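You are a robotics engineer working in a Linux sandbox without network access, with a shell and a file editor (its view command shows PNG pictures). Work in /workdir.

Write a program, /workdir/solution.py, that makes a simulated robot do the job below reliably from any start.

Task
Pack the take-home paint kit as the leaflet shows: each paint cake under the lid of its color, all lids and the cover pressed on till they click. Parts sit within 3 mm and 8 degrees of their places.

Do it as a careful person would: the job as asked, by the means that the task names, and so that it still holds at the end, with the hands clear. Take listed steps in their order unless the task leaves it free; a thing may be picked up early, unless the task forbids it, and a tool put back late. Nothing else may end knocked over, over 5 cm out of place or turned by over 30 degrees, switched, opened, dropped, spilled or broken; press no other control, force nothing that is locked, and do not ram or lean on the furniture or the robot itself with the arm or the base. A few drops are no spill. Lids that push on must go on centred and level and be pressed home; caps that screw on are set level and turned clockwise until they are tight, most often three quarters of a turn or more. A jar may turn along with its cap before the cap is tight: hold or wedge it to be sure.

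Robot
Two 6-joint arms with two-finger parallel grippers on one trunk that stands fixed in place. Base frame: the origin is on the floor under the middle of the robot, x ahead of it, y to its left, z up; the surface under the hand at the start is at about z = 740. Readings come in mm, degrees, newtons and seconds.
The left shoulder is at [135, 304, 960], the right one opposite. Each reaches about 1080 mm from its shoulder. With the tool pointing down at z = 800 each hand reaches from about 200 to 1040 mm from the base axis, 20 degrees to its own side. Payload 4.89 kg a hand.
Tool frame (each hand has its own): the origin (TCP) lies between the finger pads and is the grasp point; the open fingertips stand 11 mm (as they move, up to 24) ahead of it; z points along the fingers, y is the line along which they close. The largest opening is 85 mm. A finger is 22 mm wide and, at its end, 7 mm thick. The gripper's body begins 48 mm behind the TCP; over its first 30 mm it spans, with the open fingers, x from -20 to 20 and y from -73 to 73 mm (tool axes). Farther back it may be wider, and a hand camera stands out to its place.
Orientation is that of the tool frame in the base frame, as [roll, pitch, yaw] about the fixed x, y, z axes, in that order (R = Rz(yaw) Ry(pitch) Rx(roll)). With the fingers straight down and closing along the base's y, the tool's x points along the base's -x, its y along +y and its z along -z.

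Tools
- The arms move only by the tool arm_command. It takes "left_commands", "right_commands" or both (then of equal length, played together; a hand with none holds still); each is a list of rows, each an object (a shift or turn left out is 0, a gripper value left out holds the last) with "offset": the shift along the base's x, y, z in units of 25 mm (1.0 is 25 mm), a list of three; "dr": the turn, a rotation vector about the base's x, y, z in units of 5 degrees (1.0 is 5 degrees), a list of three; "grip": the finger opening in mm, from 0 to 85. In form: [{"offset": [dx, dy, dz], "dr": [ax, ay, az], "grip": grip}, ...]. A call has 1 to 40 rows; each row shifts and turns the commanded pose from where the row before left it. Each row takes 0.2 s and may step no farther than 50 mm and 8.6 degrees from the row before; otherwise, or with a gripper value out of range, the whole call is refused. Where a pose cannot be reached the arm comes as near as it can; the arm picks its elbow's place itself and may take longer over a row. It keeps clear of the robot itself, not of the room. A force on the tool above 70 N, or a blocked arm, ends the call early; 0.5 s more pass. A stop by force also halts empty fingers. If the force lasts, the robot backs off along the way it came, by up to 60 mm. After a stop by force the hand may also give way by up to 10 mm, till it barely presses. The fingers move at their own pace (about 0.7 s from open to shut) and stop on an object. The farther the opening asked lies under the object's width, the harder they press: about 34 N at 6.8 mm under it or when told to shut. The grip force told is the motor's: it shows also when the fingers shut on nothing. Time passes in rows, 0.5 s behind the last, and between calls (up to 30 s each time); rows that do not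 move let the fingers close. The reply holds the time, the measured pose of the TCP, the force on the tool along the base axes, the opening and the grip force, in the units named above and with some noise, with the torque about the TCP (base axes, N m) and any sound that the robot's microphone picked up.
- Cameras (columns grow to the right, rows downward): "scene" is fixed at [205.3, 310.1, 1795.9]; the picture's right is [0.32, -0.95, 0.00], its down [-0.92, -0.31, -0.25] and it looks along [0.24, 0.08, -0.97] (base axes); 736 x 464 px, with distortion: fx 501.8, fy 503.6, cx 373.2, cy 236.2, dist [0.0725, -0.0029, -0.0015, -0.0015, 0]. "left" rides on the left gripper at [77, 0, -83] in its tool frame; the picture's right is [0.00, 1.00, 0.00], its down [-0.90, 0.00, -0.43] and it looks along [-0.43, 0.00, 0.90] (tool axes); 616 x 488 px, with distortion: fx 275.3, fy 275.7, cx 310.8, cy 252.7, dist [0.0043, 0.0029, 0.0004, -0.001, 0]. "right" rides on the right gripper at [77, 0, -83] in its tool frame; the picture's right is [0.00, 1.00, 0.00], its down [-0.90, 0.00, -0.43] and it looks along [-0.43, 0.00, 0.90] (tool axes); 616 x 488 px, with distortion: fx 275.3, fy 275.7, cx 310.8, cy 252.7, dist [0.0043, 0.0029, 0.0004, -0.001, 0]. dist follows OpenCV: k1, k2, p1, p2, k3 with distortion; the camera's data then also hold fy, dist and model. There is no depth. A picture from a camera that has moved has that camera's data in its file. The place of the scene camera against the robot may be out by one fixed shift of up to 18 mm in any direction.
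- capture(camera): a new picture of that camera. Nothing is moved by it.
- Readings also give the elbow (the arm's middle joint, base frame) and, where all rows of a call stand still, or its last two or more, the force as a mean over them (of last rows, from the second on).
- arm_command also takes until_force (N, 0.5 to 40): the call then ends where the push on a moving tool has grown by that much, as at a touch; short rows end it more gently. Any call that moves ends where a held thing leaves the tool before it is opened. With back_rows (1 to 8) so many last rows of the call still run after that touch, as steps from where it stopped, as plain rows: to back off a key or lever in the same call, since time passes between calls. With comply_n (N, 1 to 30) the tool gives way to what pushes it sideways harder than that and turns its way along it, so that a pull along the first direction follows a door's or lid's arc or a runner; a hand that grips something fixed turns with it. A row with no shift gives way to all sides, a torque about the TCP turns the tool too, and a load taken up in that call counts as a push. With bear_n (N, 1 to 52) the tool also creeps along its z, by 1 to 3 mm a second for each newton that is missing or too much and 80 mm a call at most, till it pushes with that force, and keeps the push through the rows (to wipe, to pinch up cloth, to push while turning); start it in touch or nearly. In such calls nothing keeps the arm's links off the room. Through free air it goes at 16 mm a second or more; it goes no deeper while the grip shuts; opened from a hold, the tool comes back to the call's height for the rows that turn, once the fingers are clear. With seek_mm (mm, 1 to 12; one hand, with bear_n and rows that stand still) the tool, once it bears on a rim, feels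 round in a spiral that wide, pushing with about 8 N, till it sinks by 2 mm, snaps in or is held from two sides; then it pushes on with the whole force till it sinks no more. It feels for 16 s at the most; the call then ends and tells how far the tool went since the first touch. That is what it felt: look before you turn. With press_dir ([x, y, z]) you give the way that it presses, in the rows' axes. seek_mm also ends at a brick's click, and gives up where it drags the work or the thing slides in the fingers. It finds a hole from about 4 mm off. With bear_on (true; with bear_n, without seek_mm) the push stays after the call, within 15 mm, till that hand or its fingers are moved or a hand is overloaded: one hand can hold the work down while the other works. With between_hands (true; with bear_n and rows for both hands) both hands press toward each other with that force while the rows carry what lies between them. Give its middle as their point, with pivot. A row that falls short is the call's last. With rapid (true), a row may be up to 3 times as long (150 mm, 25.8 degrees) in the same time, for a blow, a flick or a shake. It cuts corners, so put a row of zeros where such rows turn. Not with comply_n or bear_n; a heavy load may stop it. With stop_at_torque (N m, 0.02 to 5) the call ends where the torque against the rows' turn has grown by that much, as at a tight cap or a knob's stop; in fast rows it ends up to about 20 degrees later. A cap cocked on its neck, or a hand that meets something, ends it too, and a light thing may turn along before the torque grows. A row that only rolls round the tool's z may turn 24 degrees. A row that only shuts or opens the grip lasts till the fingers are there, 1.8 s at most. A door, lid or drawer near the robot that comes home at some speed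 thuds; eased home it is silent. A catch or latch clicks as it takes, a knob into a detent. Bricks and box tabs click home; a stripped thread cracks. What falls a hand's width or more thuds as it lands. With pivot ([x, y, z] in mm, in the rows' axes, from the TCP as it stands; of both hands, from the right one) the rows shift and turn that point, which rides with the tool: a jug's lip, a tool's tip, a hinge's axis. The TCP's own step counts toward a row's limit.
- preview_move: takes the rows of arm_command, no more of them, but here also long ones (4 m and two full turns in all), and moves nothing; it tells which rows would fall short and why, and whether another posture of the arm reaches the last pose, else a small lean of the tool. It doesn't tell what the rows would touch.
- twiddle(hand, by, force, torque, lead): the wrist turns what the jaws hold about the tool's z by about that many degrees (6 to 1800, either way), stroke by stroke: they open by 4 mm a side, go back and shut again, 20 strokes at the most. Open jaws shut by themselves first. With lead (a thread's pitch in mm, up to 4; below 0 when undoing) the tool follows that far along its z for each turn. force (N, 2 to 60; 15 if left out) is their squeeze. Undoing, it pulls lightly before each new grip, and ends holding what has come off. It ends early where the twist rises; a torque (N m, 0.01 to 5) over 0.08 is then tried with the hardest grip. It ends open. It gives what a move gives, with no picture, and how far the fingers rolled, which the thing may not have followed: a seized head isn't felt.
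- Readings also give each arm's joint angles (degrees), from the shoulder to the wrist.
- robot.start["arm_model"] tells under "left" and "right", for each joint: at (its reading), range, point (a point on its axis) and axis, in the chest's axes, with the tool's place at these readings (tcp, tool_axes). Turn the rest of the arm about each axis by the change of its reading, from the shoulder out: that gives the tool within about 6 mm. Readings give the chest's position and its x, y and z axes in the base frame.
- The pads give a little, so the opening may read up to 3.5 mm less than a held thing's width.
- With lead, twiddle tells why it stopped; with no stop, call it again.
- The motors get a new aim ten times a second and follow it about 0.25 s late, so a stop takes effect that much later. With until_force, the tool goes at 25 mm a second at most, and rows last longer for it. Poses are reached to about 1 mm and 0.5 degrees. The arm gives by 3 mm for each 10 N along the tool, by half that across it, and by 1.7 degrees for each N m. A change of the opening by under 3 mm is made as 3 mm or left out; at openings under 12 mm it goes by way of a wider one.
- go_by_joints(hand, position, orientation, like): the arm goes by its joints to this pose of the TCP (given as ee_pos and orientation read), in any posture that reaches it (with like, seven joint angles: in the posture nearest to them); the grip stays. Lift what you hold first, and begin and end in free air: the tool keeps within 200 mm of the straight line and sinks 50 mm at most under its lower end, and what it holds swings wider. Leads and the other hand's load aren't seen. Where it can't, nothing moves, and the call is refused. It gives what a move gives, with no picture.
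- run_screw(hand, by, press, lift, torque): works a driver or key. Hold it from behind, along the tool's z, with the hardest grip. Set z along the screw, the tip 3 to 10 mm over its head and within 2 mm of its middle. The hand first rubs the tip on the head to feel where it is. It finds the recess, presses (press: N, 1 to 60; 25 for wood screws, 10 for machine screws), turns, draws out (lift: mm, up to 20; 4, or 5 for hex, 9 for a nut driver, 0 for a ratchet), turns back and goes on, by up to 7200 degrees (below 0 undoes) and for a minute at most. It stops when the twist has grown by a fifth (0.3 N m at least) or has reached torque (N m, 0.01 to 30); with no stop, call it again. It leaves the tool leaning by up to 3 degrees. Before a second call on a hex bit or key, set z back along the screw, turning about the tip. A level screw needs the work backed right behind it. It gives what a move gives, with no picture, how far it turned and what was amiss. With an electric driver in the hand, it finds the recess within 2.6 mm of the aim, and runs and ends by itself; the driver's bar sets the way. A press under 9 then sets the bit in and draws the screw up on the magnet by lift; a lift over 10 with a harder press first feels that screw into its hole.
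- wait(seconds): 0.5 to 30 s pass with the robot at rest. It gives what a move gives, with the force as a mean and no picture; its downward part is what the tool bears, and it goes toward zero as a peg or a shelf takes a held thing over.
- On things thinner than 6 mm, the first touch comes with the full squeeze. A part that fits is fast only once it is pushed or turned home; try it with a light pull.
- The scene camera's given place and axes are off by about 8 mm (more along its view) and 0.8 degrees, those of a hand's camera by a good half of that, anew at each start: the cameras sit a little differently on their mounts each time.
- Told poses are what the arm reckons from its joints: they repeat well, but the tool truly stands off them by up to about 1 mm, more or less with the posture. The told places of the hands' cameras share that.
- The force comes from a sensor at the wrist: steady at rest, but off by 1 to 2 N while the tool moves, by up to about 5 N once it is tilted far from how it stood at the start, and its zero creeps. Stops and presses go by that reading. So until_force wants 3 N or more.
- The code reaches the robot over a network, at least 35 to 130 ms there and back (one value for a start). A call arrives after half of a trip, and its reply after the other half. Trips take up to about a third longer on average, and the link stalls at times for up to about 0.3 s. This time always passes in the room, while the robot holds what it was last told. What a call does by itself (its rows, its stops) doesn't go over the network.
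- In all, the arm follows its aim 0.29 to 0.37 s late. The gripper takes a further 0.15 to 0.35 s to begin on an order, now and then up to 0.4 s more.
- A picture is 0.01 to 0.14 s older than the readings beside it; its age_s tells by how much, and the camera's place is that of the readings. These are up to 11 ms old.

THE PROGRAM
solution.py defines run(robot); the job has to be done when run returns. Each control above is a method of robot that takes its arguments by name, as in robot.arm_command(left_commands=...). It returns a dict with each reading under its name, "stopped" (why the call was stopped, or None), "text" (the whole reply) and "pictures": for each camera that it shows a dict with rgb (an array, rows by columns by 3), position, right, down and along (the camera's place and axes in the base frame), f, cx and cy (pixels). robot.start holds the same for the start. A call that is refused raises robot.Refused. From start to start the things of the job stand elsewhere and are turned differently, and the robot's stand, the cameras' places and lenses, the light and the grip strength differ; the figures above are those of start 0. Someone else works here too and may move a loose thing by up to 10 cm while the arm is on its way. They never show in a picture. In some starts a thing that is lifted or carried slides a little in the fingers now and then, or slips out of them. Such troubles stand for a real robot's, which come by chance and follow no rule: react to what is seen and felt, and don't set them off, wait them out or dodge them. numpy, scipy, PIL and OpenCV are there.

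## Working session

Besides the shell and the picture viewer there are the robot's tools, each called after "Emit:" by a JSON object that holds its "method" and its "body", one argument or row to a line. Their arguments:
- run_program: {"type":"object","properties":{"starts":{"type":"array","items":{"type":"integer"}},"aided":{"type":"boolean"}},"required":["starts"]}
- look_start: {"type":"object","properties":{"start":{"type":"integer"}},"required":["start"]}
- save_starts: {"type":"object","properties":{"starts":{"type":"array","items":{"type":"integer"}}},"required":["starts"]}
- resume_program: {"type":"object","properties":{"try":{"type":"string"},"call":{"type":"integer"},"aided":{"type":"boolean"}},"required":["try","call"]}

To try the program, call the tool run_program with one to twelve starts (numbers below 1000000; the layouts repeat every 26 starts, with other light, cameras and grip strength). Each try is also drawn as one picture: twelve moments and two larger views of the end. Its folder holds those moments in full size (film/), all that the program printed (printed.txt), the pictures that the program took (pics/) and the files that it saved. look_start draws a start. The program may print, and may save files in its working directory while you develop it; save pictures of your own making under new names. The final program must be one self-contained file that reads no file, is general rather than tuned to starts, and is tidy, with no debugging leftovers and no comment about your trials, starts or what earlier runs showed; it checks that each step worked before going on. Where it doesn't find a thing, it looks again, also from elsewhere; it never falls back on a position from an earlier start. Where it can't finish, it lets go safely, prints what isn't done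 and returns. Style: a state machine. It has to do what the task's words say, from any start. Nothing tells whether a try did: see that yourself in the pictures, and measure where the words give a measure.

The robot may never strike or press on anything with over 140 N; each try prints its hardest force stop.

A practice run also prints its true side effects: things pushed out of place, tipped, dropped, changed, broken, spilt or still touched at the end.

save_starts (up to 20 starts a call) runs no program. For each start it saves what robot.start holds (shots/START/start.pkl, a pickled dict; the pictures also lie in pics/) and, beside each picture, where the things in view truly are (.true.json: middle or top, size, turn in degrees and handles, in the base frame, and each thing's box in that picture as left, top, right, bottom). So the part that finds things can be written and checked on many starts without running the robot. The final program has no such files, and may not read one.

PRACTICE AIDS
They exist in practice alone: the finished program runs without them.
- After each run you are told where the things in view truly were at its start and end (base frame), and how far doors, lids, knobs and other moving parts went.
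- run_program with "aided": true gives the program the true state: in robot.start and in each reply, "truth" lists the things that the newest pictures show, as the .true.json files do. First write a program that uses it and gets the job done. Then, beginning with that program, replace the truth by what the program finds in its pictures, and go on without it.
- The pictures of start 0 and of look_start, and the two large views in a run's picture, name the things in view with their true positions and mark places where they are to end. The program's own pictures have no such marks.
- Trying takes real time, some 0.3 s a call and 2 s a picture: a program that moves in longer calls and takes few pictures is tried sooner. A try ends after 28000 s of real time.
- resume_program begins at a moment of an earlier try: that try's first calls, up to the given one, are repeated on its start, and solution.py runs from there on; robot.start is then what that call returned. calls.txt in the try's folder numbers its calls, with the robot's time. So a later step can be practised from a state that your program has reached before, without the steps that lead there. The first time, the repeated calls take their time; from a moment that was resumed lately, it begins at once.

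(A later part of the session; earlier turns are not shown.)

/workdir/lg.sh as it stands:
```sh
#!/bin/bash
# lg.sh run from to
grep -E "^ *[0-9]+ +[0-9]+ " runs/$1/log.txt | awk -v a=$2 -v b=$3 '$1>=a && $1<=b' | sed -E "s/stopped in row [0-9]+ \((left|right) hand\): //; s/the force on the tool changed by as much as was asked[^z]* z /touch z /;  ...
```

Emit:
{"method": "run_program", "body": {
  "starts": [26,28,29,31,32,34,36,37,38,41,43,47],
  "aided": true
}}

```text
start 26: the program ran to its end; ended at 1108 s after 522 calls; force stops 0; side effects: none; picture: runs/024_start26/film.png
truly, at the start (base frame, mm): paint cake middle [583.0, 140.0, 766.0], turned -45.0 degrees; paint cake middle [315.0, 157.0, 760.0], turned 87.0 degrees; paint cake middle [574.0, 316.0, 766.0], turned -107.0 degrees; paint cake middle [674.0, 215.0, 756.0], turned 83.0 degrees; paint cake middle [423.0, 137.0, 766.0], turned -4.0 degrees; paint cake middle [498.0, 261.0, 766.0], turned -9.0 degrees; paint dauber middle [419.0, 86.0, 771.0], turned -19.0 degrees; flower stamp middle [285.0, 240.0, 754.0], turned 161.0 degrees; wooden house middle [370.0, 675.0, 772.0], turned -90.0 degrees; kit brush middle [369.0, 322.0, 759.0], turned -14.0 degrees; paste stick middle [343.0, 799.0, 762.0], turned 89.0 degrees; paint lid middle [335.0, 78.0, 753.0], turned -114.0 degrees; paint lid middle [364.0, 375.0, 757.0], turned 1.0 degrees; paint lid middle [619.0, 435.0, 757.0], turned -86.0 degrees; paint lid middle [396.0, 255.0, 757.0], turned -5.0 degrees; paint lid middle [500.0, 108.0, 757.0], turned -145.0 degrees
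truly, at the end (base frame, mm): paint cake middle [552.0, 572.0, 771.0], turned 14.0 degrees; paint cake middle [552.0, 523.0, 771.0], turned 131.0 degrees; paint cake middle [552.0, 474.0, 771.0], turned -76.0 degrees; paint cake middle [502.0, 572.0, 771.0], turned 169.0 degrees; paint cake middle [502.0, 523.0, 771.0], turned 124.0 degrees; paint cake middle [502.0, 474.0, 771.0], turned 16.0 degrees; paint dauber middle [420.0, 78.0, 771.0], turned -19.0 degrees; flower stamp middle [285.0, 240.0, 754.0], turned 161.0 degrees; wooden house middle [522.0, 398.0, 790.0], turned -180.0 degrees; kit brush middle [367.0, 302.0, 759.0], turned -14.0 degrees; paste stick middle [343.0, 791.0, 763.0], turned 89.0 degrees; paint lid middle [552.0, 572.0, 783.0], turned -21.0 degrees; paint lid middle [552.0, 523.0, 783.0], turned 17.0 degrees; paint lid middle [552.0, 474.0, 783.0], turned -57.0 degrees; paint lid middle [502.0, 572.0, 783.0], turned 52.0 degrees; paint lid middle [502.0, 523.0, 783.0], turned -72.0 degrees
Stopped at the house: it does not go in. Not done: house, stamp, dauber, stick, brush, cover.
t 1108 real 1547 112 side green cake; seek blue lid; 265 carry red lid: DROP; 309 carry house: DROP; 327 grasp house: the fingers did not close on it; 342 carry house: it slipped out of the fingers; 379 side house; 383 grasp house: the fingers did not close on it; 397 side house; 406 insert house: it slipped out of the fingers; 420 side house; seek house; 450 stuck house; seek house; 457 stuck house; seek house; 464 stuck house; seek house; 471 insert house: it does not go in; seek house; 497 stuck house; seek house; 504 stuck house; seek house; 511 stuck house; seek house; 518 insert house: it does not go in

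start 28: the program ran to its end; ended at 1126 s after 630 calls; force stops 0; side effects: none; picture: runs/024_start28/film.png
truly, at the start (base frame, mm): paint cake middle [590.0, 9.0, 766.0], turned 32.0 degrees; paint cake middle [605.0, 127.0, 766.0], turned -145.0 degrees; paint cake middle [682.0, -141.0, 766.0], turned -15.0 degrees; paint cake middle [381.0, -178.0, 756.0], turned -42.0 degrees; paint cake middle [450.0, -101.0, 766.0], turned -51.0 degrees; paint cake middle [482.0, -225.0, 766.0], turned -145.0 degrees; paint dauber middle [783.0, -90.0, 771.0], turned 173.0 degrees; flower stamp middle [647.0, -255.0, 768.0], turned 159.0 degrees; wooden house middle [810.0, 287.0, 772.0], turned -135.0 degrees; kit brush middle [657.0, 89.0, 759.0], turned 40.0 degrees; paste stick middle [944.0, 131.0, 762.0], turned -64.0 degrees; paint lid middle [571.0, -201.0, 757.0], turned 71.0 degrees; paint lid middle [619.0, -122.0, 757.0], turned -135.0 degrees; paint lid middle [668.0, -44.0, 757.0], turned -20.0 degrees; paint lid middle [501.0, -51.0, 757.0], turned -39.0 degrees; paint lid middle [718.0, -101.0, 757.0], turned 43.0 degrees
truly, at the end (base frame, mm): paint cake middle [871.0, 94.0, 771.0], turned 58.0 degrees; paint cake middle [801.0, 25.0, 771.0], turned 1.0 degrees; paint cake middle [836.0, 129.0, 771.0], turned -45.0 degrees; paint cake middle [801.0, 95.0, 771.0], turned -10.0 degrees; paint dauber middle [767.0, -10.0, 776.0], turned -175.0 degrees; flower stamp middle [731.0, 26.0, 773.0], turned -135.0 degrees; wooden house middle [723.0, -18.0, 777.0], turned -45.0 degrees; kit brush middle [772.0, 132.0, 765.0], turned -135.0 degrees; paste stick middle [694.0, 55.0, 768.0], turned -135.0 degrees; paint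 lid middle [871.0, 94.0, 783.0], turned 109.0 degrees; paint lid middle [836.0, 59.0, 783.0], turned -102.0 degrees; paint lid middle [801.0, 25.0, 783.0], turned -123.0 degrees; paint lid middle [836.0, 129.0, 783.0], turned -82.0 degrees; paint lid middle [801.0, 95.0, 783.0], turned 96.0 degrees; paint lid middle [766.0, 61.0, 783.0], turned -20.0 degrees; case cover middle [776.0, 67.0, 791.0], turned 45.0 degrees
The paint kit is packed.
t 1126 real 1502 125 side green cake; seek purple lid; 200 carry green lid: DROP; 213 side brush; 220 carry brush: DROP; 253 side yellow lid; 452 carry house: DROP; 465 side house; 516 carry dauber: it slipped out of the fingers; seek cover; 603 verify cover: it does not sit right

start 29: the program ran to its end; ended at 922 s after 501 calls; force stops 0; side effects: none; picture: runs/024_start29/film.png
truly, at the start (base frame, mm): paint cake middle [547.0, -280.0, 756.0], turned 134.0 degrees; paint cake middle [503.0, -145.0, 766.0], turned 46.0 degrees; paint cake middle [627.0, -54.0, 766.0], turned -51.0 degrees; paint cake middle [722.0, -304.0, 756.0], turned 50.0 degrees; paint cake middle [518.0, 2.0, 759.0], turned -167.0 degrees; paint cake middle [709.0, -70.0, 766.0], turned -108.0 degrees; paint dauber middle [690.0, 84.0, 771.0], turned 173.0 degrees; flower stamp middle [711.0, -162.0, 768.0], turned 91.0 degrees; wooden house middle [880.0, 287.0, 772.0], turned -135.0 degrees; kit brush middle [732.0, 188.0, 759.0], turned 71.0 degrees; paste stick middle [878.0, 446.0, 750.0], turned -145.0 degrees; paint lid middle [532.0, -207.0, 757.0], turned 44.0 degrees; paint lid middle [663.0, -227.0, 757.0], turned 39.0 degrees; paint lid middle [657.0, -8.0, 757.0], turned -139.0 degrees; paint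 lid middle [767.0, -217.0, 754.0], turned -84.0 degrees; paint lid middle [591.0, -119.0, 757.0], turned -135.0 degrees
truly, at the end (base frame, mm): paint cake middle [941.0, 92.0, 771.0], turned -71.0 degrees; paint cake middle [872.0, 22.0, 771.0], turned -37.0 degrees; paint cake middle [905.0, 127.0, 771.0], turned 116.0 degrees; paint cake middle [871.0, 93.0, 771.0], turned 56.0 degrees; paint dauber middle [836.0, -13.0, 776.0], turned -76.0 degrees; flower stamp middle [801.0, 23.0, 773.0], turned 135.0 degrees; wooden house middle [793.0, -21.0, 777.0], turned 135.0 degrees; kit brush middle [841.0, 130.0, 764.0], turned -135.0 degrees; paste stick middle [763.0, 51.0, 767.0], turned -135.0 degrees; paint lid middle [941.0, 92.0, 783.0], turned 89.0 degrees; paint lid middle [906.0, 57.0, 784.0], turned 40.0 degrees; paint lid middle [872.0, 22.0, 783.0], turned -161.0 degrees; paint lid middle [905.0, 127.0, 783.0], turned -35.0 degrees; paint lid middle [871.0, 93.0, 783.0], turned -132.0 degrees; paint lid middle [836.0, 58.0, 783.0], turned -77.0 degrees; case cover middle [846.0, 64.0, 791.0], turned -134.0 degrees
The paint kit is packed.
t 922 real 1220 106 carry purple cake: DROP; 292 carry house: DROP; 325 carry stamp: DROP; 358 carry dauber: DROP; 416 carry brush: DROP; 467 carry cover: it slipped out of the fingers; seek cover

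start 31: the program ran to its end; ended at 1132 s after 594 calls; force stops 0; side effects: none; picture: runs/024_start31/film.png
truly, at the start (base frame, mm): paint cake middle [682.0, -153.0, 766.0], turned -93.0 degrees; paint cake middle [594.0, 38.0, 766.0], turned -105.0 degrees; paint cake middle [571.0, -240.0, 766.0], turned -135.0 degrees; paint cake middle [511.0, -170.0, 766.0], turned 159.0 degrees; paint cake middle [511.0, -258.0, 766.0], turned 5.0 degrees; paint cake middle [476.0, -356.0, 756.0], turned 140.0 degrees; paint dauber middle [444.0, -291.0, 764.0], turned 114.0 degrees; flower stamp middle [605.0, -172.0, 768.0], turned -50.0 degrees; wooden house middle [810.0, 216.0, 772.0], turned -135.0 degrees; kit brush middle [725.0, 156.0, 759.0], turned 26.0 degrees; paste stick middle [940.0, 62.0, 762.0], turned -7.0 degrees; paint lid middle [460.0, -213.0, 757.0], turned 127.0 degrees; paint lid middle [492.0, -97.0, 757.0], turned 70.0 degrees; paint lid middle [402.0, -120.0, 752.0], turned 87.0 degrees; paint lid middle [631.0, 91.0, 757.0], turned 79.0 degrees; paint lid middle [593.0, -302.0, 757.0], turned -21.0 degrees
truly, at the end (base frame, mm): paint cake middle [872.0, 22.0, 771.0], turned -97.0 degrees; paint cake middle [838.0, -13.0, 771.0], turned -113.0 degrees; paint cake middle [804.0, -48.0, 771.0], turned -130.0 degrees; paint cake middle [837.0, 57.0, 771.0], turned 143.0 degrees; paint cake middle [802.0, 22.0, 771.0], turned 10.0 degrees; paint cake middle [768.0, -13.0, 771.0], turned -116.0 degrees; paint dauber middle [769.0, -82.0, 776.0], turned -107.0 degrees; flower stamp middle [733.0, -47.0, 773.0], turned -45.0 degrees; wooden house middle [725.0, -92.0, 777.0], turned 135.0 degrees; kit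 brush middle [773.0, 60.0, 765.0], turned -135.0 degrees; paste stick middle [695.0, -20.0, 767.0], turned -135.0 degrees; paint lid middle [872.0, 22.0, 783.0], turned 122.0 degrees; paint lid middle [838.0, -13.0, 783.0], turned 50.0 degrees; paint lid middle [804.0, -48.0, 783.0], turned -135.0 degrees; paint lid middle [837.0, 57.0, 783.0], turned 129.0 degrees; paint lid middle [802.0, 22.0, 783.0], turned -5.0 degrees
The paint kit is packed.
t 1132 real 1415 150 carry purple lid: DROP; 254 carry orange lid: DROP; 317 carry house: DROP; 330 side house; 369 carry stamp: DROP; 408 carry dauber: DROP; seek dauber; 455 carry stick: DROP; 494 carry brush: DROP; 525 side brush

start 32: the program ran to its end; ended at 849 s after 466 calls; force stops 0; side effects: none; picture: runs/024_start32/film.png
truly, at the start (base frame, mm): paint cake middle [611.0, 194.0, 756.0], turned 48.0 degrees; paint cake middle [666.0, 6.0, 766.0], turned 123.0 degrees; paint cake middle [687.0, -151.0, 766.0], turned 155.0 degrees; paint cake middle [511.0, -188.0, 766.0], turned -34.0 degrees; paint cake middle [716.0, 208.0, 766.0], turned 31.0 degrees; paint cake middle [452.0, 32.0, 756.0], turned 51.0 degrees; paint dauber middle [670.0, -221.0, 771.0], turned -180.0 degrees; flower stamp middle [629.0, -177.0, 768.0], turned -29.0 degrees; wooden house middle [845.0, 322.0, 772.0], turned -135.0 degrees; kit brush middle [746.0, 252.0, 759.0], turned 144.0 degrees; paste stick middle [969.0, 442.0, 762.0], turned -15.0 degrees; paint lid middle [427.0, -115.0, 755.0], turned 93.0 degrees; paint lid middle [614.0, -21.0, 757.0], turned -64.0 degrees; paint lid middle [581.0, 122.0, 754.0], turned -134.0 degrees; paint lid middle [566.0, 64.0, 757.0], turned -137.0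 degrees; paint lid middle [576.0, -91.0, 757.0], turned -25.0 degrees
truly, at the end (base frame, mm): paint cake middle [908.0, 125.0, 771.0], turned -33.0 degrees; paint cake middle [838.0, 56.0, 771.0], turned 173.0 degrees; paint cake middle [872.0, 161.0, 771.0], turned 10.0 degrees; paint cake middle [838.0, 126.0, 771.0], turned -50.0 degrees; paint cake middle [803.0, 92.0, 771.0], turned -140.0 degrees; paint dauber middle [803.0, 22.0, 776.0], turned -171.0 degrees; flower stamp middle [768.0, 57.0, 773.0], turned 136.0 degrees; wooden house middle [759.0, 14.0, 777.0], turned 135.0 degrees; kit brush middle [809.0, 164.0, 764.0], turned -135.0 degrees; paste stick middle [730.0, 85.0, 767.0], turned -135.0 degrees; paint lid middle [908.0, 125.0, 783.0], turned -153.0 degrees; paint lid middle [873.0, 91.0, 783.0], turned -31.0 degrees; paint lid middle [838.0, 56.0, 783.0], turned 179.0 degrees; paint lid middle [872.0, 161.0, 783.0], turned 111.0 degrees; paint lid middle [838.0, 126.0, 783.0], turned 28.0 degrees; paint lid middle [803.0, 91.0, 784.0], turned 158.0 degrees
The paint kit is packed.
t 849 real 1114 seek red cake; seek blue lid; 291 carry stamp: it slipped out of the fingers; seek stamp; 326 carry dauber: DROP; 368 grasp stick: the fingers met something; 433 carry cover: DROP

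start 34: the program ran to its end; ended at 897 s after 525 calls; force stops 0; side effects: none; picture: runs/024_start34/film.png
truly, at the start (base frame, mm): paint cake middle [422.0, 110.0, 759.0], turned -79.0 degrees; paint cake middle [600.0, 259.0, 766.0], turned 86.0 degrees; paint cake middle [423.0, 255.0, 766.0], turned 136.0 degrees; paint cake middle [525.0, 167.0, 766.0], turned 37.0 degrees; paint cake middle [619.0, 474.0, 766.0], turned -48.0 degrees; paint cake middle [527.0, 399.0, 766.0], turned -177.0 degrees; paint dauber middle [575.0, 308.0, 771.0], turned -96.0 degrees; flower stamp middle [340.0, 316.0, 768.0], turned 174.0 degrees; wooden house middle [370.0, 725.0, 772.0], turned -90.0 degrees; kit brush middle [380.0, 333.0, 759.0], turned -90.0 degrees; paste stick middle [377.0, 633.0, 762.0], turned 4.0 degrees; paint lid middle [323.0, 192.0, 753.0], turned 45.0 degrees; paint lid middle [612.0, 183.0, 757.0], turned 75.0 degrees; paint lid middle [349.0, 569.0, 757.0], turned 141.0 degrees; paint lid middle [362.0, 442.0, 757.0], turned -62.0 degrees; paint lid middle [329.0, 127.0, 752.0], turned 142.0 degrees
truly, at the end (base frame, mm): paint cake middle [551.0, 631.0, 771.0], turned 55.0 degrees; paint cake middle [501.0, 631.0, 771.0], turned -157.0 degrees; paint cake middle [501.0, 582.0, 771.0], turned -10.0 degrees; paint dauber middle [550.0, 485.0, 776.0], turned -33.0 degrees; flower stamp middle [501.0, 485.0, 773.0], turned -90.0 degrees; wooden house middle [525.0, 448.0, 777.0], turned -180.0 degrees; kit brush middle [454.0, 587.0, 764.0], turned -90.0 degrees; paste stick middle [454.0, 477.0, 767.0], turned -90.0 degrees; paint lid middle [551.0, 631.0, 783.0], turned 88.0 degrees; paint lid middle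 [551.0, 582.0, 783.0], turned 140.0 degrees; paint lid middle [551.0, 534.0, 783.0], turned 129.0 degrees; paint lid middle [501.0, 631.0, 783.0], turned -46.0 degrees; paint lid middle [501.0, 582.0, 783.0], turned 147.0 degrees; paint lid middle [501.0, 533.0, 783.0], turned 42.0 degrees; case cover middle [504.0, 545.0, 791.0], turned 90.0 degrees; kit case middle [504.0, 545.0, 761.0], turned -90.0 degrees
The paint kit is packed.
t 896 real 1210 100 carry blue cake: DROP; 133 carry green cake: DROP; 146 side green cake; seek green cake; 260 grasp orange lid: the fingers did not close on it; 329 carry house: DROP; 342 side house; seek stamp; 394 carry dauber: DROP; seek dauber; 440 carry stick: DROP; 472 stuck stick

start 36: the program ran to its end; ended at 1121 s after 628 calls; force stops 0; side effects: none; picture: runs/024_start36/film.png
truly, at the start (base frame, mm): paint cake middle [583.0, -324.0, 766.0], turned -82.0 degrees; paint cake middle [710.0, 167.0, 766.0], turned -33.0 degrees; paint cake middle [592.0, -254.0, 766.0], turned 50.0 degrees; paint cake middle [540.0, -278.0, 766.0], turned -87.0 degrees; paint cake middle [707.0, -291.0, 759.0], turned 56.0 degrees; paint cake middle [680.0, -344.0, 756.0], turned 47.0 degrees; paint dauber middle [677.0, -211.0, 771.0], turned -166.0 degrees; flower stamp middle [450.0, -97.0, 768.0], turned 44.0 degrees; wooden house middle [810.0, 216.0, 772.0], turned -135.0 degrees; kit brush middle [585.0, 140.0, 748.0], turned -129.0 degrees; paste stick middle [819.0, 297.0, 760.0], turned -51.0 degrees; paint lid middle [630.0, -160.0, 757.0], turned -139.0 degrees; paint lid middle [463.0, -245.0, 757.0], turned 26.0 degrees; paint lid middle [581.0, -50.0, 757.0], turned 28.0 degrees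; paint lid middle [359.0, -179.0, 752.0], turned 15.0 degrees; paint lid middle [513.0, -17.0, 754.0], turned -147.0 degrees
truly, at the end (base frame, mm): paint cake middle [872.0, 22.0, 771.0], turned -67.0 degrees; paint cake middle [837.0, -13.0, 771.0], turned -56.0 degrees; paint cake middle [803.0, -48.0, 771.0], turned 144.0 degrees; paint cake middle [836.0, 57.0, 771.0], turned -85.0 degrees; paint cake middle [802.0, 22.0, 771.0], turned 102.0 degrees; paint cake middle [767.0, -13.0, 771.0], turned 73.0 degrees; paint dauber middle [768.0, -83.0, 776.0], turned -155.0 degrees; flower stamp middle [732.0, -47.0, 773.0], turned 135.0 degrees; wooden house middle [724.0, -91.0, 777.0], turned 135.0 degrees; kit brush middle [772.0, 60.0, 764.0], turned -135.0 degrees; paste stick middle [695.0, -19.0, 767.0], turned -135.0 degrees; paint lid middle [872.0, 22.0, 783.0], turned -144.0 degrees; paint lid middle [837.0, -13.0, 783.0], turned 14.0 degrees; paint lid middle [803.0, -48.0, 783.0], turned 101.0 degrees; paint lid middle [836.0, 57.0, 783.0], turned -57.0 degrees; paint lid middle [802.0, 22.0, 783.0], turned 75.0 degrees
The paint kit is packed.
t 1121 real 1459 60 carry yellow cake: DROP; 73 side yellow cake; 143 carry purple cake: DROP; 156 side purple cake; 174 side purple cake; 231 carry green cake: DROP; 313 carry green lid: DROP; 412 carry house: it slipped out of the fingers; 445 carry stamp: DROP; 473 aim dauber: it is not where it was; 488 carry dauber: DROP; 559 carry brush: DROP; 594 carry cover: it slipped out of the fingers; seek cover

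start 37: the program ran to its end; ended at 879 s after 501 calls; force stops 0; side effects: none; picture: runs/024_start37/film.png
truly, at the start (base frame, mm): paint cake middle [607.0, 197.0, 756.0], turned -133.0 degrees; paint cake middle [416.0, -124.0, 766.0], turned 113.0 degrees; paint cake middle [668.0, -233.0, 766.0], turned 70.0 degrees; paint cake middle [473.0, -248.0, 759.0], turned -124.0 degrees; paint cake middle [668.0, -74.0, 766.0], turned -135.0 degrees; paint cake middle [613.0, -5.0, 766.0], turned 42.0 degrees; paint dauber middle [597.0, -110.0, 771.0], turned -107.0 degrees; flower stamp middle [822.0, -49.0, 768.0], turned 19.0 degrees; wooden house middle [810.0, 286.0, 772.0], turned -135.0 degrees; kit brush middle [689.0, 152.0, 765.0], turned -135.0 degrees; paste stick middle [943.0, 421.0, 762.0], turned -150.0 degrees; paint lid middle [576.0, 97.0, 757.0], turned 88.0 degrees; paint lid middle [584.0, -250.0, 757.0], turned 107.0 degrees; paint lid middle [458.0, -177.0, 757.0], turned -27.0 degrees; paint lid middle [408.0, -51.0, 754.0], turned -58.0 degrees; paint lid middle [499.0, -134.0, 757.0], turned -63.0 degrees
truly, at the end (base frame, mm): paint cake middle [872.0, 91.0, 771.0], turned 56.0 degrees; paint cake middle [837.0, 56.0, 771.0], turned 165.0 degrees; paint cake middle [802.0, 22.0, 771.0], turned 89.0 degrees; paint cake middle [836.0, 127.0, 771.0], turned 10.0 degrees; paint cake middle [802.0, 91.0, 771.0], turned -104.0 degrees; paint cake middle [767.0, 57.0, 771.0], turned 50.0 degrees; paint dauber middle [768.0, -13.0, 776.0], turned -79.0 degrees; flower stamp middle [732.0, 23.0, 773.0], turned 45.0 degrees; wooden house middle [724.0, -21.0, 777.0], turned 135.0 degrees; kit brush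 middle [772.0, 129.0, 765.0], turned -135.0 degrees; paste stick middle [693.0, 50.0, 768.0], turned -135.0 degrees; paint lid middle [872.0, 91.0, 783.0], turned 109.0 degrees; paint lid middle [837.0, 56.0, 783.0], turned 146.0 degrees; paint lid middle [802.0, 22.0, 783.0], turned -73.0 degrees; paint lid middle [836.0, 127.0, 783.0], turned -114.0 degrees; paint lid middle [802.0, 91.0, 783.0], turned 50.0 degrees
The paint kit is packed.
t 879 real 1170 seek yellow lid; 277 carry house: DROP; seek house; 311 carry stamp: DROP; seek stamp; 385 carry brush: DROP; 428 side brush

start 38: the program ran to its end; ended at 1046 s after 562 calls; force stops 0; side effects: none; picture: runs/024_start38/film.png
truly, at the start (base frame, mm): paint cake middle [581.0, 192.0, 766.0], turned 39.0 degrees; paint cake middle [336.0, 478.0, 766.0], turned 80.0 degrees; paint cake middle [457.0, 109.0, 759.0], turned 144.0 degrees; paint cake middle [587.0, 137.0, 766.0], turned 7.0 degrees; paint cake middle [369.0, 240.0, 766.0], turned -104.0 degrees; paint cake middle [370.0, 408.0, 766.0], turned 129.0 degrees; paint dauber middle [465.0, 275.0, 771.0], turned 156.0 degrees; flower stamp middle [396.0, 136.0, 768.0], turned -110.0 degrees; wooden house middle [370.0, 725.0, 772.0], turned -90.0 degrees; kit brush middle [360.0, 637.0, 759.0], turned 47.0 degrees; paste stick middle [376.0, 906.0, 762.0], turned 123.0 degrees; paint lid middle [336.0, 162.0, 757.0], turned 170.0 degrees; paint lid middle [518.0, 354.0, 757.0], turned -123.0 degrees; paint lid middle [452.0, 370.0, 757.0], turned -90.0 degrees; paint lid middle [401.0, 303.0, 757.0], turned -148.0 degrees; paint lid middle [476.0, 210.0, 757.0], turned -67.0 degrees
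truly, at the end (base frame, mm): paint cake middle [553.0, 582.0, 771.0], turned 78.0 degrees; paint cake middle [553.0, 534.0, 771.0], turned 19.0 degrees; paint cake middle [503.0, 632.0, 771.0], turned 78.0 degrees; paint dauber middle [552.0, 484.0, 776.0], turned -150.0 degrees; flower stamp middle [502.0, 485.0, 773.0], turned 1.0 degrees; wooden house middle [527.0, 447.0, 777.0], turned -180.0 degrees; kit brush middle [456.0, 588.0, 764.0], turned -90.0 degrees; paste stick middle [455.0, 477.0, 768.0], turned -90.0 degrees; paint lid middle [553.0, 632.0, 783.0], turned -131.0 degrees; paint lid middle [553.0, 582.0, 783.0], turned -97.0 degrees; paint lid middle [553.0, 534.0, 783.0], turned -55.0 degrees; paint lid middle [503.0, 632.0, 783.0], turned 2.0 degrees; paint lid middle [503.0, 582.0, 783.0], turned 19.0 degrees; paint lid middle [502.0, 534.0, 783.0], turned 179.0 degrees; case cover middle [505.0, 545.0, 791.0], turned -90.0 degrees; kit case middle [505.0, 545.0, 761.0], turned -90.0 degrees
The paint kit is packed.
t 1046 real 1331 47 carry yellow cake: SLIP; 60 side yellow cake; seek yellow cake; 112 carry red cake: DROP; 171 carry green cake: DROP; 258 carry green lid: DROP; 314 carry orange lid: DROP; 395 carry stamp: DROP; seek stamp; 448 carry stick: DROP; 487 carry brush: DROP; 528 carry cover: DROP; seek cover

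start 41: the program ran to its end; ended at 890 s after 458 calls; force stops 0; side effects: none; picture: runs/024_start41/film.png
truly, at the start (base frame, mm): paint cake middle [297.0, 162.0, 756.0], turned 94.0 degrees; paint cake middle [395.0, 405.0, 766.0], turned -95.0 degrees; paint cake middle [622.0, 207.0, 766.0], turned -34.0 degrees; paint cake middle [592.0, 87.0, 756.0], turned 0.0 degrees; paint cake middle [487.0, 378.0, 766.0], turned -77.0 degrees; paint cake middle [357.0, 240.0, 766.0], turned -167.0 degrees; paint dauber middle [576.0, 390.0, 771.0], turned -133.0 degrees; flower stamp middle [555.0, 78.0, 754.0], turned 108.0 degrees; wooden house middle [370.0, 725.0, 772.0], turned -90.0 degrees; kit brush middle [355.0, 488.0, 760.0], turned 119.0 degrees; paste stick middle [390.0, 900.0, 762.0], turned -155.0 degrees; paint lid middle [400.0, 152.0, 757.0], turned -75.0 degrees; paint lid middle [517.0, 258.0, 757.0], turned 147.0 degrees; paint lid middle [621.0, 487.0, 757.0], turned -82.0 degrees; paint lid middle [341.0, 334.0, 757.0], turned -146.0 degrees; paint lid middle [455.0, 293.0, 757.0], turned 66.0 degrees
truly, at the end (base frame, mm): paint cake middle [552.0, 630.0, 771.0], turned 133.0 degrees; paint cake middle [552.0, 581.0, 771.0], turned -66.0 degrees; paint cake middle [552.0, 532.0, 771.0], turned 11.0 degrees; paint cake middle [502.0, 630.0, 771.0], turned -23.0 degrees; paint cake middle [502.0, 581.0, 771.0], turned -46.0 degrees; paint cake middle [502.0, 532.0, 771.0], turned -130.0 degrees; paint dauber middle [576.0, 390.0, 771.0], turned -133.0 degrees; flower stamp middle [555.0, 78.0, 754.0], turned 108.0 degrees; wooden house middle [464.0, 536.0, 779.0], turned 144.0 degrees; kit brush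 middle [355.0, 488.0, 760.0], turned 119.0 degrees; paste stick middle [390.0, 900.0, 762.0], turned -155.0 degrees; paint lid middle [552.0, 630.0, 783.0], turned -16.0 degrees; paint lid middle [552.0, 581.0, 783.0], turned -166.0 degrees; paint lid middle [552.0, 532.0, 783.0], turned -119.0 degrees; paint lid middle [502.0, 630.0, 783.0], turned -40.0 degrees; paint lid middle [502.0, 581.0, 784.0], turned 127.0 degrees
Stopped at the house: the fingers did not meet it. Not done: house, stamp, dauber, stick, brush, cover.
t 890 real 1139 37 aim yellow cake: it is not where it was; 82 side red cake; 145 side green cake; 152 carry green cake: DROP; 159 side green cake; 177 side green cake; seek green cake; seek green lid; 259 carry yellow lid: DROP; seek yellow lid; 340 carry house: DROP; 356 nudge house: the fingers did not meet it; 367 nudge house: the fingers did not meet it; 378 nudge house: the fingers did not meet it; 389 nudge house: the fingers did not meet it; 400 nudge house: the fingers did not meet it; 411 nudge house: the fingers did not meet it; 422 nudge house: the fingers did not meet it; 433 nudge house: the fingers did not meet it; 444 nudge house: the fingers did not meet it; 455 nudge house: the fingers did not meet it

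start 43: the program ran to its end; ended at 1051 s after 561 calls; force stops 0; side effects: none; picture: runs/024_start43/film.png
truly, at the start (base frame, mm): paint cake middle [752.0, -82.0, 766.0], turned 161.0 degrees; paint cake middle [642.0, 20.0, 766.0], turned -98.0 degrees; paint cake middle [683.0, -133.0, 766.0], turned -4.0 degrees; paint cake middle [527.0, 33.0, 756.0], turned 47.0 degrees; paint cake middle [644.0, -300.0, 766.0], turned 2.0 degrees; paint cake middle [546.0, -89.0, 766.0], turned 13.0 degrees; paint dauber middle [827.0, -121.0, 771.0], turned 47.0 degrees; flower stamp middle [791.0, -244.0, 754.0], turned 96.0 degrees; wooden house middle [880.0, 287.0, 772.0], turned -135.0 degrees; kit brush middle [760.0, 152.0, 765.0], turned -135.0 degrees; paste stick middle [996.0, 434.0, 762.0], turned 154.0 degrees; paint lid middle [615.0, -61.0, 757.0], turned 130.0 degrees; paint lid middle [654.0, 111.0, 757.0], turned -115.0 degrees; paint lid middle [441.0, -91.0, 755.0], turned 50.0 degrees; paint lid middle [711.0, -259.0, 757.0], turned 40.0 degrees; paint lid middle [700.0, 173.0, 754.0], turned 86.0 degrees
truly, at the end (base frame, mm): paint cake middle [944.0, 93.0, 771.0], turned -176.0 degrees; paint cake middle [910.0, 58.0, 771.0], turned -77.0 degrees; paint cake middle [909.0, 128.0, 771.0], turned 102.0 degrees; paint cake middle [874.0, 93.0, 771.0], turned 48.0 degrees; paint cake middle [840.0, 58.0, 771.0], turned 28.0 degrees; paint dauber middle [841.0, -13.0, 776.0], turned 35.0 degrees; flower stamp middle [805.0, 23.0, 773.0], turned 47.0 degrees; wooden house middle [797.0, -21.0, 777.0], turned -44.0 degrees; kit brush middle [844.0, 129.0, 765.0], turned -135.0 degrees; paste stick middle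 [766.0, 52.0, 767.0], turned -135.0 degrees; paint lid middle [944.0, 93.0, 783.0], turned 145.0 degrees; paint lid middle [910.0, 58.0, 783.0], turned -94.0 degrees; paint lid middle [875.0, 23.0, 783.0], turned -171.0 degrees; paint lid middle [909.0, 128.0, 783.0], turned 78.0 degrees; paint lid middle [874.0, 93.0, 783.0], turned 150.0 degrees; paint lid middle [840.0, 58.0, 783.0], turned 31.0 degrees
The paint kit is packed.
t 1051 real 1352 243 grasp red lid: the fingers did not close on it; seek red lid; 289 carry house: DROP; 322 side stamp; 329 carry stamp: DROP; seek stamp; 363 carry dauber: it slipped out of the fingers; seek dauber; 452 carry stick: DROP; 491 carry brush: DROP; 504 side brush

start 47: the program ran to its end; ended at 1181 s after 638 calls; force stops 0; side effects: none; picture: runs/024_start47/film.png
truly, at the start (base frame, mm): paint cake middle [354.0, 427.0, 766.0], turned 76.0 degrees; paint cake middle [295.0, 520.0, 756.0], turned 86.0 degrees; paint cake middle [611.0, 372.0, 766.0], turned 168.0 degrees; paint cake middle [502.0, 137.0, 766.0], turned 84.0 degrees; paint cake middle [380.0, 155.0, 766.0], turned 65.0 degrees; paint cake middle [586.0, 108.0, 760.0], turned 83.0 degrees; paint dauber middle [537.0, 287.0, 771.0], turned -10.0 degrees; flower stamp middle [638.0, 274.0, 768.0], turned 102.0 degrees; wooden house middle [370.0, 725.0, 772.0], turned -90.0 degrees; kit brush middle [316.0, 614.0, 757.0], turned 179.0 degrees; paste stick middle [365.0, 658.0, 762.0], turned 179.0 degrees; paint lid middle [336.0, 275.0, 757.0], turned 49.0 degrees; paint lid middle [585.0, 226.0, 757.0], turned -169.0 degrees; paint lid middle [322.0, 190.0, 753.0], turned -130.0 degrees; paint lid middle [453.0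, 300.0, 757.0], turned -76.0 degrees; paint lid middle [436.0, 359.0, 757.0], turned 169.0 degrees
truly, at the end (base frame, mm): paint cake middle [552.0, 582.0, 771.0], turned 75.0 degrees; paint cake middle [502.0, 631.0, 771.0], turned 148.0 degrees; paint dauber middle [552.0, 484.0, 776.0], turned 39.0 degrees; flower stamp middle [501.0, 484.0, 773.0], turned -180.0 degrees; wooden house middle [527.0, 447.0, 777.0], turned 180.0 degrees; kit brush middle [454.0, 588.0, 765.0], turned -90.0 degrees; paste stick middle [455.0, 477.0, 767.0], turned -90.0 degrees; paint lid middle [552.0, 631.0, 783.0], turned 102.0 degrees; paint lid middle [552.0, 582.0, 783.0], turned -119.0 degrees; paint lid middle [552.0, 533.0, 783.0], turned -164.0 degrees; paint lid middle [502.0, 631.0, 783.0], turned -162.0 degrees; paint lid middle [502.0, 582.0, 783.0], turned -145.0 degrees; paint lid middle [502.0, 533.0, 783.0], turned 94.0 degrees; case cover middle [505.0, 545.0, 791.0], turned 90.0 degrees; kit case middle [505.0, 545.0, 761.0], turned -90.0 degrees; paint kit board middle [485.0, 545.0, 751.0], turned -90.0 degrees
The paint kit is packed.
t 1181 real 1442 54 side orange cake; 72 side orange cake; 168 carry purple lid: DROP; 225 carry green lid: it slipped out of the fingers; 238 side green lid; 262 side green lid; 286 side green lid; 310 side green lid; 334 side green lid; 358 side green lid; 467 carry house: DROP; seek stamp; 533 carry stick: DROP; 572 carry brush: DROP; 605 carry cover: DROP
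```

```bash
cd /workdir && ./lg.sh 024_start26 300 475 | cut -c1-140; echo; ./lg.sh 024_start41 338 368 | cut -c1-140
```

```text
 302 555 locate house 0.82 [370.2 675. 771.7] tilt 0
 302 555 find house -> PLAN at [370.2 675. 771.7] tilt 0 TRUE d=[0.2 0. -0.3] tilt 0
 302 555 plan house -> AIM l 3.2 w6 tilt 0/0 inc 0 open 17/9 el 138/128
 304 560 aim 0.00 [0. 0. 0. 0. 0. 0.]
 304 560 aim house -> GRASP at [370.2 675. 771.7] tilt 0 TRUE d=[0.2 0. -0.3] tilt 0
 307 566 grasp house -> CARRY opening 6.0
 309 569 DROP house [429.4 589.7 866.8]
 309 569 !! carry house Setback('the arm was stopped: DROP')
 310 570 recover house -> FIND 
 316 581 locate house 0.67 [387.4 625.1 754.7] tilt 89
 322 596 locate house 0.82 [387. 625.2 754.7] tilt 90
 322 596 find house -> PLAN at [387. 625.2 754.7] tilt 89 TRUE d=[-0. 0.2 -0.3] tilt 90
 322 596 plan house -> AIM l 17.5 w38 tilt 59/29 inc 0 open 17/9 el 151/124
 324 601 aim 0.78 [1. -0.3 -0. 0. 0. 0.1]
 324 601 aim house -> GRASP at [388. 624.9 754.7] tilt 89 TRUE d=[1. -0.1 -0.3] tilt 90
 325 601 {uf: 5} touch z 776.6 F [0.2, 1.0, 1.3] 
 327 607 !! grasp house Setback('the fingers did not close on it')
 329 608 {} the held thing left the tool z 811.4 F [-0.5, 1.3, 0.2] 
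 329 610 recover house -> FIND 
 335 623 locate house 0.78 [388.3 619.7 754.7] tilt 89
 335 623 find house -> PLAN at [388.3 619.7 754.7] tilt 89 TRUE d=[0.3 -0.3 -0.3] tilt 90
 335 623 plan house -> AIM l 15.6 w38 tilt 59/29 inc 0 open 17/9 el 152/124
 337 629 aim 0.76 [1. -0.2 -0. 0. 0. 0.]
 337 629 aim house -> GRASP at [389.3 619.5 754.7] tilt 89 TRUE d=[1.3 -0.5 -0.3] tilt 90
 338 629 {uf: 5} touch z 775.9 F [0.1, 0.8, 1.7] 
 341 636 grasp house -> CARRY opening 37.9
 342 636 {} the held thing left the tool z 841.7 F [0.8, -0.4, 1.1] 
 342 641 !! carry house Setback('it slipped out of the fingers')
 343 643 recover house -> FIND 
 349 656 locate house 0.71 [494.4 446. 772.7] tilt 90
 355 668 locate house 0.75 [494.2 446.2 772.7] tilt 89
 355 668 find house -> PLAN at [494.2 446.2 772.7] tilt 89 TRUE d=[0.2 0.2 -0.3] tilt 90
 358 672 {uf: 4} touch z 801.1 F [0.2, 0.5, 1.0] 
 361 679 nudge house -> CHOOSE 
 367 691 locate house 0.75 [475.6 434.8 772.7] tilt 89
 367 691 find house -> PLAN at [475.6 434.8 772.7] tilt 89 TRUE d=[0.6 -0.2 -0.3] tilt 90
 370 695 {uf: 4} touch z 801.3 F [0.7, -0.4, 1.4] 
 373 702 nudge house -> CHOOSE 
 379 716 locate house 0.56 [463.1 438.2 772.7] tilt 90
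 379 716 find house -> PLAN at [463.1 438.2 772.7] tilt 90 TRUE d=[0.1 0.2 0.7] tilt 98
 379 716 plan house -> AIM l SIDE 25.0 w38 tilt 22/67 inc 0 open 9/9 el 154/44
 381 724 aim 0.52 [-0.7 -0.4 -0. 0. -0. 0.8]
 381 724 aim house -> GRASP at [462.4 437.9 772.7] tilt 90 TRUE d=[-0.6 -0.1 0.7] tilt 98
 383 727 {} the held thing left the tool z 797.7 F [-0.7, 0.9, 1.7] 
 383 729 !! grasp house Setback('the fingers did not close on it')
 385 732 recover house -> FIND 
 391 741 locate house 0.71 [458.6 422.8 767.9] tilt 114
 397 757 locate house 0.68 [458.4 422.9 767.8] tilt 114
 397 757 find house -> PLAN at [458.3 422.9 767.9] tilt 114 TRUE d=[-0.7 -0.1 -0.1] tilt 115
 397 757 plan house -> AIM l SIDE 45.0 w38 tilt 9/22 inc 9 open 17/9 el 139/96
 399 764 aim 0.80 [0.4 0.2 -0.2 0. 0.1 -0.]
 399 764 aim house -> GRASP at [458.7 423.2 767.6] tilt 114 TRUE d=[-0.3 0.2 -0.4] tilt 115
 402 770 grasp house -> CARRY opening 37.9
 403 770 {} the held thing left the tool z 823.5 F [1.1, -0.4, 0.3] 
 404 773 fit house 0.07* 0.11 0.13 [-0. -0.2 -0. 0. -0. -0.]
 406 774 {uf: 6} touch z 784.6 F [0.8, 0.5, 1.4] 
 406 777 !! insert house Setback('it slipped out of the fingers')
 408 780 recover house -> FIND 
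 414 796 locate house 0.71 [563. 153.8 754.7] tilt 89
 420 806 locate house 0.80 [563.2 153.9 754.7] tilt 89
 420 806 find house -> PLAN at [563.2 153.9 754.7] tilt 89 TRUE d=[0.2 -0.1 -0.3] tilt 90
 420 806 plan house -> AIM l SIDE 22.1 w38 tilt 37/52 inc 0 open 17/9 el 133/66
 422 814 aim 0.82 [0.4 -0.5 -0. 0. 0. 0.]
 422 814 aim house -> GRASP at [563.7 153.4 754.7] tilt 89 TRUE d=[0.7 -0.6 -0.3] tilt 90
 425 821 grasp house -> CARRY opening 37.9
 427 825 fit house 0.77* 0.77 0.77 [0.4 -0.3 0.2 -0.1 0.8 0.]
 430 829 {uf: 5} touch z 778.1 F [2.2, 0.0, 2.1] 
 430 830 insert house -> RELEASE rest [-0.8 -0.2 0.3 -0. -0.2 -0.1]
 438 850 locate house 0.79 [530.7 142.8 771.7] tilt 0
 438 850 find house -> PLAN at [530.7 142.8 771.7] tilt 0 TRUE d=[-0.3 -0.2 -0.3] tilt 0
 438 850 plan house -> AIM l 3.4 w6 tilt 0/0 inc 0 open 17/9 el 115/128
 440 855 aim 0.76 [-0.2 -0.4 0. -0. -0. -0.3]
 440 855 aim house -> GRASP at [530.6 142.4 771.7] tilt 0 TRUE d=[-0.4 -0.6 -0.3] tilt 0
 443 860 grasp house -> CARRY opening 6.0
 445 865 fit house 0.60 0.71* 0.68 [-1. -0.3 2.5 0.3 -0. -0.]
 445 865 tray 54 [0.9 0.2 0. -0. -0. 0.1]
 448 868 {uf: 5} touch z 809.9 F [-0.1, 0.1, 0.8] 
 449 870 {'bear_n': 10, 'seek_mm': 3} None z 809.8 F [0.9, -2.3, 11.0] 
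 450 889 insert house -> CARRY rest [-4. 1. 52. 0.1 -0.2 0.2]
 452 890 fit house 0.72* 0.72 0.68 [-0.1 -0.1 -0. 0.1 -0.1 0.]
 452 890 tray 77 [0.5 0.2 0.3 -0. 0.2 0.]
 455 893 {uf: 5} touch z 809.9 F [0.2, 0.0, 1.1] 
 456 895 {'bear_n': 10, 'seek_mm': 3} None z 809.9 F [1.1, -0.3, 7.1] 
 457 914 insert house -> CARRY rest [-4.4 -0.1 51.5 0.2 -0.2 0.1]
 459 915 fit house 0.52 0.69* 0.70 [0. -0.1 3.2 -0. 0. 0.]
 459 915 tray 79 [0.7 0.2 -0. -0. 0.2 0.1]
 462 918 {uf: 5} touch z 813.3 F [-0.1, 0.4, 1.3] 
 463 920 {'bear_n': 10, 'seek_mm': 3} None z 813.2 F [1.7, -1.8, 10.1] 
 464 939 insert house -> CARRY rest [-4.6 -0.2 51.8 -0.3 0.2 -0.1]
 466 940 fit house 0.68* 0.68 0.69 [-0.1 -0.1 0. 0.1 -0. 0.1]
 466 940 tray 73 [0.1 -0. 0.1 -0. 0. 0.]
 469 943 {uf: 5} touch z 813.2 F [-0.2, 0.1, 1.4] 
 470 945 {'bear_n': 10, 'seek_mm': 3} None z 813.3 F [0.3, -1.9, 8.6] 
 471 964 !! insert house Setback('it does not go in')
 472 965 recover house -> PUT_BACK 
 472 965 put_back house -> CARRY 
 474 968 fit house 0.70* 0.71 0.70 [0.1 -0.2 -0. -0.4 0. -0.4]

 338 639 grasp house -> CARRY opening 5.9
 340 643 DROP house [529.8 493.2 840.8]
 340 643 !! carry house Setback('the arm was stopped: DROP')
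 341 644 recover house -> FIND 
 347 655 locate house 0.69 [463.9 534.8 779.5] tilt 98
 353 671 locate house 0.75 [463.3 534.9 779.5] tilt 99
 353 671 find house -> PLAN at [463.3 534.9 779.5] tilt 99 TRUE d=[-0.7 -0.1 0.5] tilt 99
 356 678 !! nudge house Setback('the fingers did not meet it')
 358 681 recover house -> FIND 
 364 694 locate house 0.73 [463.4 535. 779.6] tilt 99
 364 694 find house -> PLAN at [463.4 535. 779.6] tilt 99 TRUE d=[-0.6 -0. 0.6] tilt 99
 367 701 !! nudge house Setback('the fingers did not meet it')
```

```bash
cd /workdir && ./lg.sh 024_start47 222 385 | cut -c1-140 | grep -v -E "locate|tray|aim |touch"; echo; ./lg.sh 024_start28 585 630 | cut -c1-140
```

```text
 223 410 grasp green lid -> CARRY opening 36.8
 225 414 DROP green lid [524.2 608.8 849.9]
 225 414 !! carry green lid Setback('it slipped out of the fingers')
 226 416 recover green lid -> FIND 
 238 436 ends green lid [0.9, 0.8, 0.7] FLIP
 238 436 find green lid -> PLAN at [533.5 488.8 776.5] tilt 176 TRUE d=[0.5 -0.2 1.5] tilt 180
 238 436 plan green lid -> AIM l SIDE 33.4 w37 tilt 42/45 inc 2 open 17/9 el 122/153
 243 446 grasp green lid -> CARRY opening 35.8
 245 451 fit green lid 0.66* 0.71 0.74 [-0.6 -0.5 -0. -0.1 -0.1 -0.1]
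 248 457 insert green lid -> RELEASE rest [0. 0.1 -0.1 0. -0.3 -0.]
 262 488 ends green lid [1.0, 0.8, 0.8] FLIP
 262 488 find green lid -> PLAN at [467.7 218.7 757.9] tilt 175 TRUE d=[0.7 -0.3 0.9] tilt 180
 262 488 plan green lid -> AIM l SIDE 32.3 w37 tilt 40/45 inc 0 open 17/9 el 100/153
 267 498 grasp green lid -> CARRY opening 36.8
 269 502 fit green lid 0.67* 0.73 0.75 [-0.6 -0.5 0.1 -0.1 -0.3 -0.1]
 272 508 insert green lid -> RELEASE rest [-0.3 0.2 -0.2 -0. -0.4 0.]
 286 533 ends green lid [0.9, 0.7, 0.8] FLIP
 286 533 find green lid -> PLAN at [466.1 214.3 758.6] tilt 177 TRUE d=[1.1 0.3 1.6] tilt 180
 286 533 plan green lid -> AIM l SIDE 32.1 w37 tilt 49/37 inc 0 open 17/9 el 99/153
 291 545 grasp green lid -> CARRY opening 36.8
 293 549 fit green lid 0.53 0.71* 0.71 [-1.8 -0.4 2. 0.1 -0.1 0.1]
 296 555 insert green lid -> RELEASE rest [0.4 0.2 -0.6 0. 0. -0.2]
 310 580 ends green lid [0.7, 0.9, 0.6] FLIP
 310 580 find green lid -> PLAN at [464.5 215.6 758.7] tilt 178 TRUE d=[0.5 -0.4 1.7] tilt 180
 310 580 plan green lid -> AIM l SIDE 32.1 w37 tilt 51/37 inc 0 open 17/9 el 91/153
 315 592 grasp green lid -> CARRY opening 35.8
 317 596 fit green lid 0.52 0.66* 0.62 [-1.8 -0.4 1.6 0. -0.1 0.1]
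 320 602 insert green lid -> RELEASE rest [0.2 -0.2 -0.4 0.3 0.3 0.5]
 334 629 ends green lid [1.1, 0.4, 0.7] FLIP
 334 629 find green lid -> PLAN at [466. 218.9 758.1] tilt 175 TRUE d=[1. -0.1 1.1] tilt 180
 334 629 plan green lid -> AIM l SIDE 32.4 w37 tilt 40/45 inc 0 open 17/9 el 120/153
 339 639 grasp green lid -> CARRY opening 36.8
 341 644 fit green lid 0.64 0.72* 0.75 [-0.9 -0.5 1.5 -0.1 0. -0.1]
 344 649 insert green lid -> RELEASE rest [0.8 0.3 -0.5 -0.1 -0.4 0.1]
 358 681 ends green lid [1.1, 1.0, 0.6] FLIP
 358 681 find green lid -> PLAN at [465.3 215.9 757.9] tilt 174 TRUE d=[1.3 -0.1 0.9] tilt 180
 358 681 plan green lid -> AIM l SIDE 32.3 w37 tilt 39/45 inc 0 open 17/9 el 100/153
 363 690 grasp green lid -> CARRY opening 36.8
 365 694 fit green lid 0.67 0.75* 0.75 [-1.5 -0.4 0.9 -0.1 0. -0.1]
 368 699 insert green lid -> RELEASE rest [-0.2 0.1 -0. -0.2 -0.4 0.1]
 376 714 ends green lid [-0.0, -0.5] 
 376 714 find green lid -> PLAN at [440.6 212.9 771.2] tilt 89 TRUE d=[0.6 -0.1 1.2] tilt 90
 376 714 plan green lid -> AIM l 7.2 w37 tilt 52/37 inc 0 open 17/9 el 95/145
 381 724 grasp green lid -> CARRY opening 36.8
 383 728 fit green lid 0.74* 0.74 0.76 [-0. -0.1 0. 0.3 0.3 -0.2]

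 585 1037 aim 0.77 [-0.4 -0.1 0. 0. 0. 0.]
 585 1037 aim cover -> GRASP at [1042.5 278.8 809.4] tilt 0 
 588 1043 grasp cover -> CARRY opening 70.0
 590 1046 fit cover 0.71* 0.75 0.77 [0.8 -0.2 0.1 0.1 -0.4 0.1]
 590 1046 tray 50 [0.1 1.1 -0.6 0. 0. -0.1]
 593 1048 {uf: 5} touch z 837.8 F [2.4, -0.5, 0.3] 
 594 1050 {'bear_n': 10, 'seek_mm': 3} None z 826.8 F [8.6, 0.2, 1.6] 
 594 1068 insert cover -> RELEASE rest [-1.6 0.5 1.2 0.2 -0.6 -0.3]
 597 1072 fit cover 0.69 0.83* 0.84 [-2.3 2.2 1.9 -0. -0.3 0.2]
 603 1080 fit cover 0.84* 0.85 0.85 [-2. 2.6 0.7 -0.7 -0.9 0.]
 603 1080 !! verify cover Setback('it does not sit right')
 604 1081 recover cover -> FIND 
 610 1092 locate cover 0.00
 610 1092 find cover -> PLAN at [776.1 66.7 816.6] tilt 1 
 610 1092 plan cover -> AIM l 3.2 w70 tilt 1/0 inc 0 open 15/9 el 63/61
 612 1098 aim 0.83 [0.2 0.4 0.2 0.3 -0.1 -0.3]
 612 1098 aim cover -> GRASP at [776.3 67.1 816.8] tilt 1 
 615 1104 grasp cover -> CARRY opening 70.0
 617 1105 fit cover 0.84* 0.84 0.84 [0.4 0.1 0.3 -0.1 -0.1 -0.2]
 617 1105 tray 98 [-1.8 2.7 0. 0. 0. -0.3]
 620 1108 {uf: 5} touch z 826.5 F [0.3, 0.2, -1.0] 
 620 1111 insert cover -> RELEASE rest [0.3 -0.1 2.3 -0.3 -0.4 0.]
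 623 1114 fit cover 0.79* 0.83 0.84 [0.5 -0.1 0.7 0.6 -0. -0.1]
 623 1114 verify cover -> PRESS at [776.4 66.9 815.4] tilt 0 
 626 1116 {uf: 4} touch z 849.6 F [0.3, 0.4, 1.1] 
 627 1118 {'bear_n': 35} None snap z 848.1 F [-7.0, 3.2, 29.2] 
 628 1120 press cover -> CHOOSE 
```

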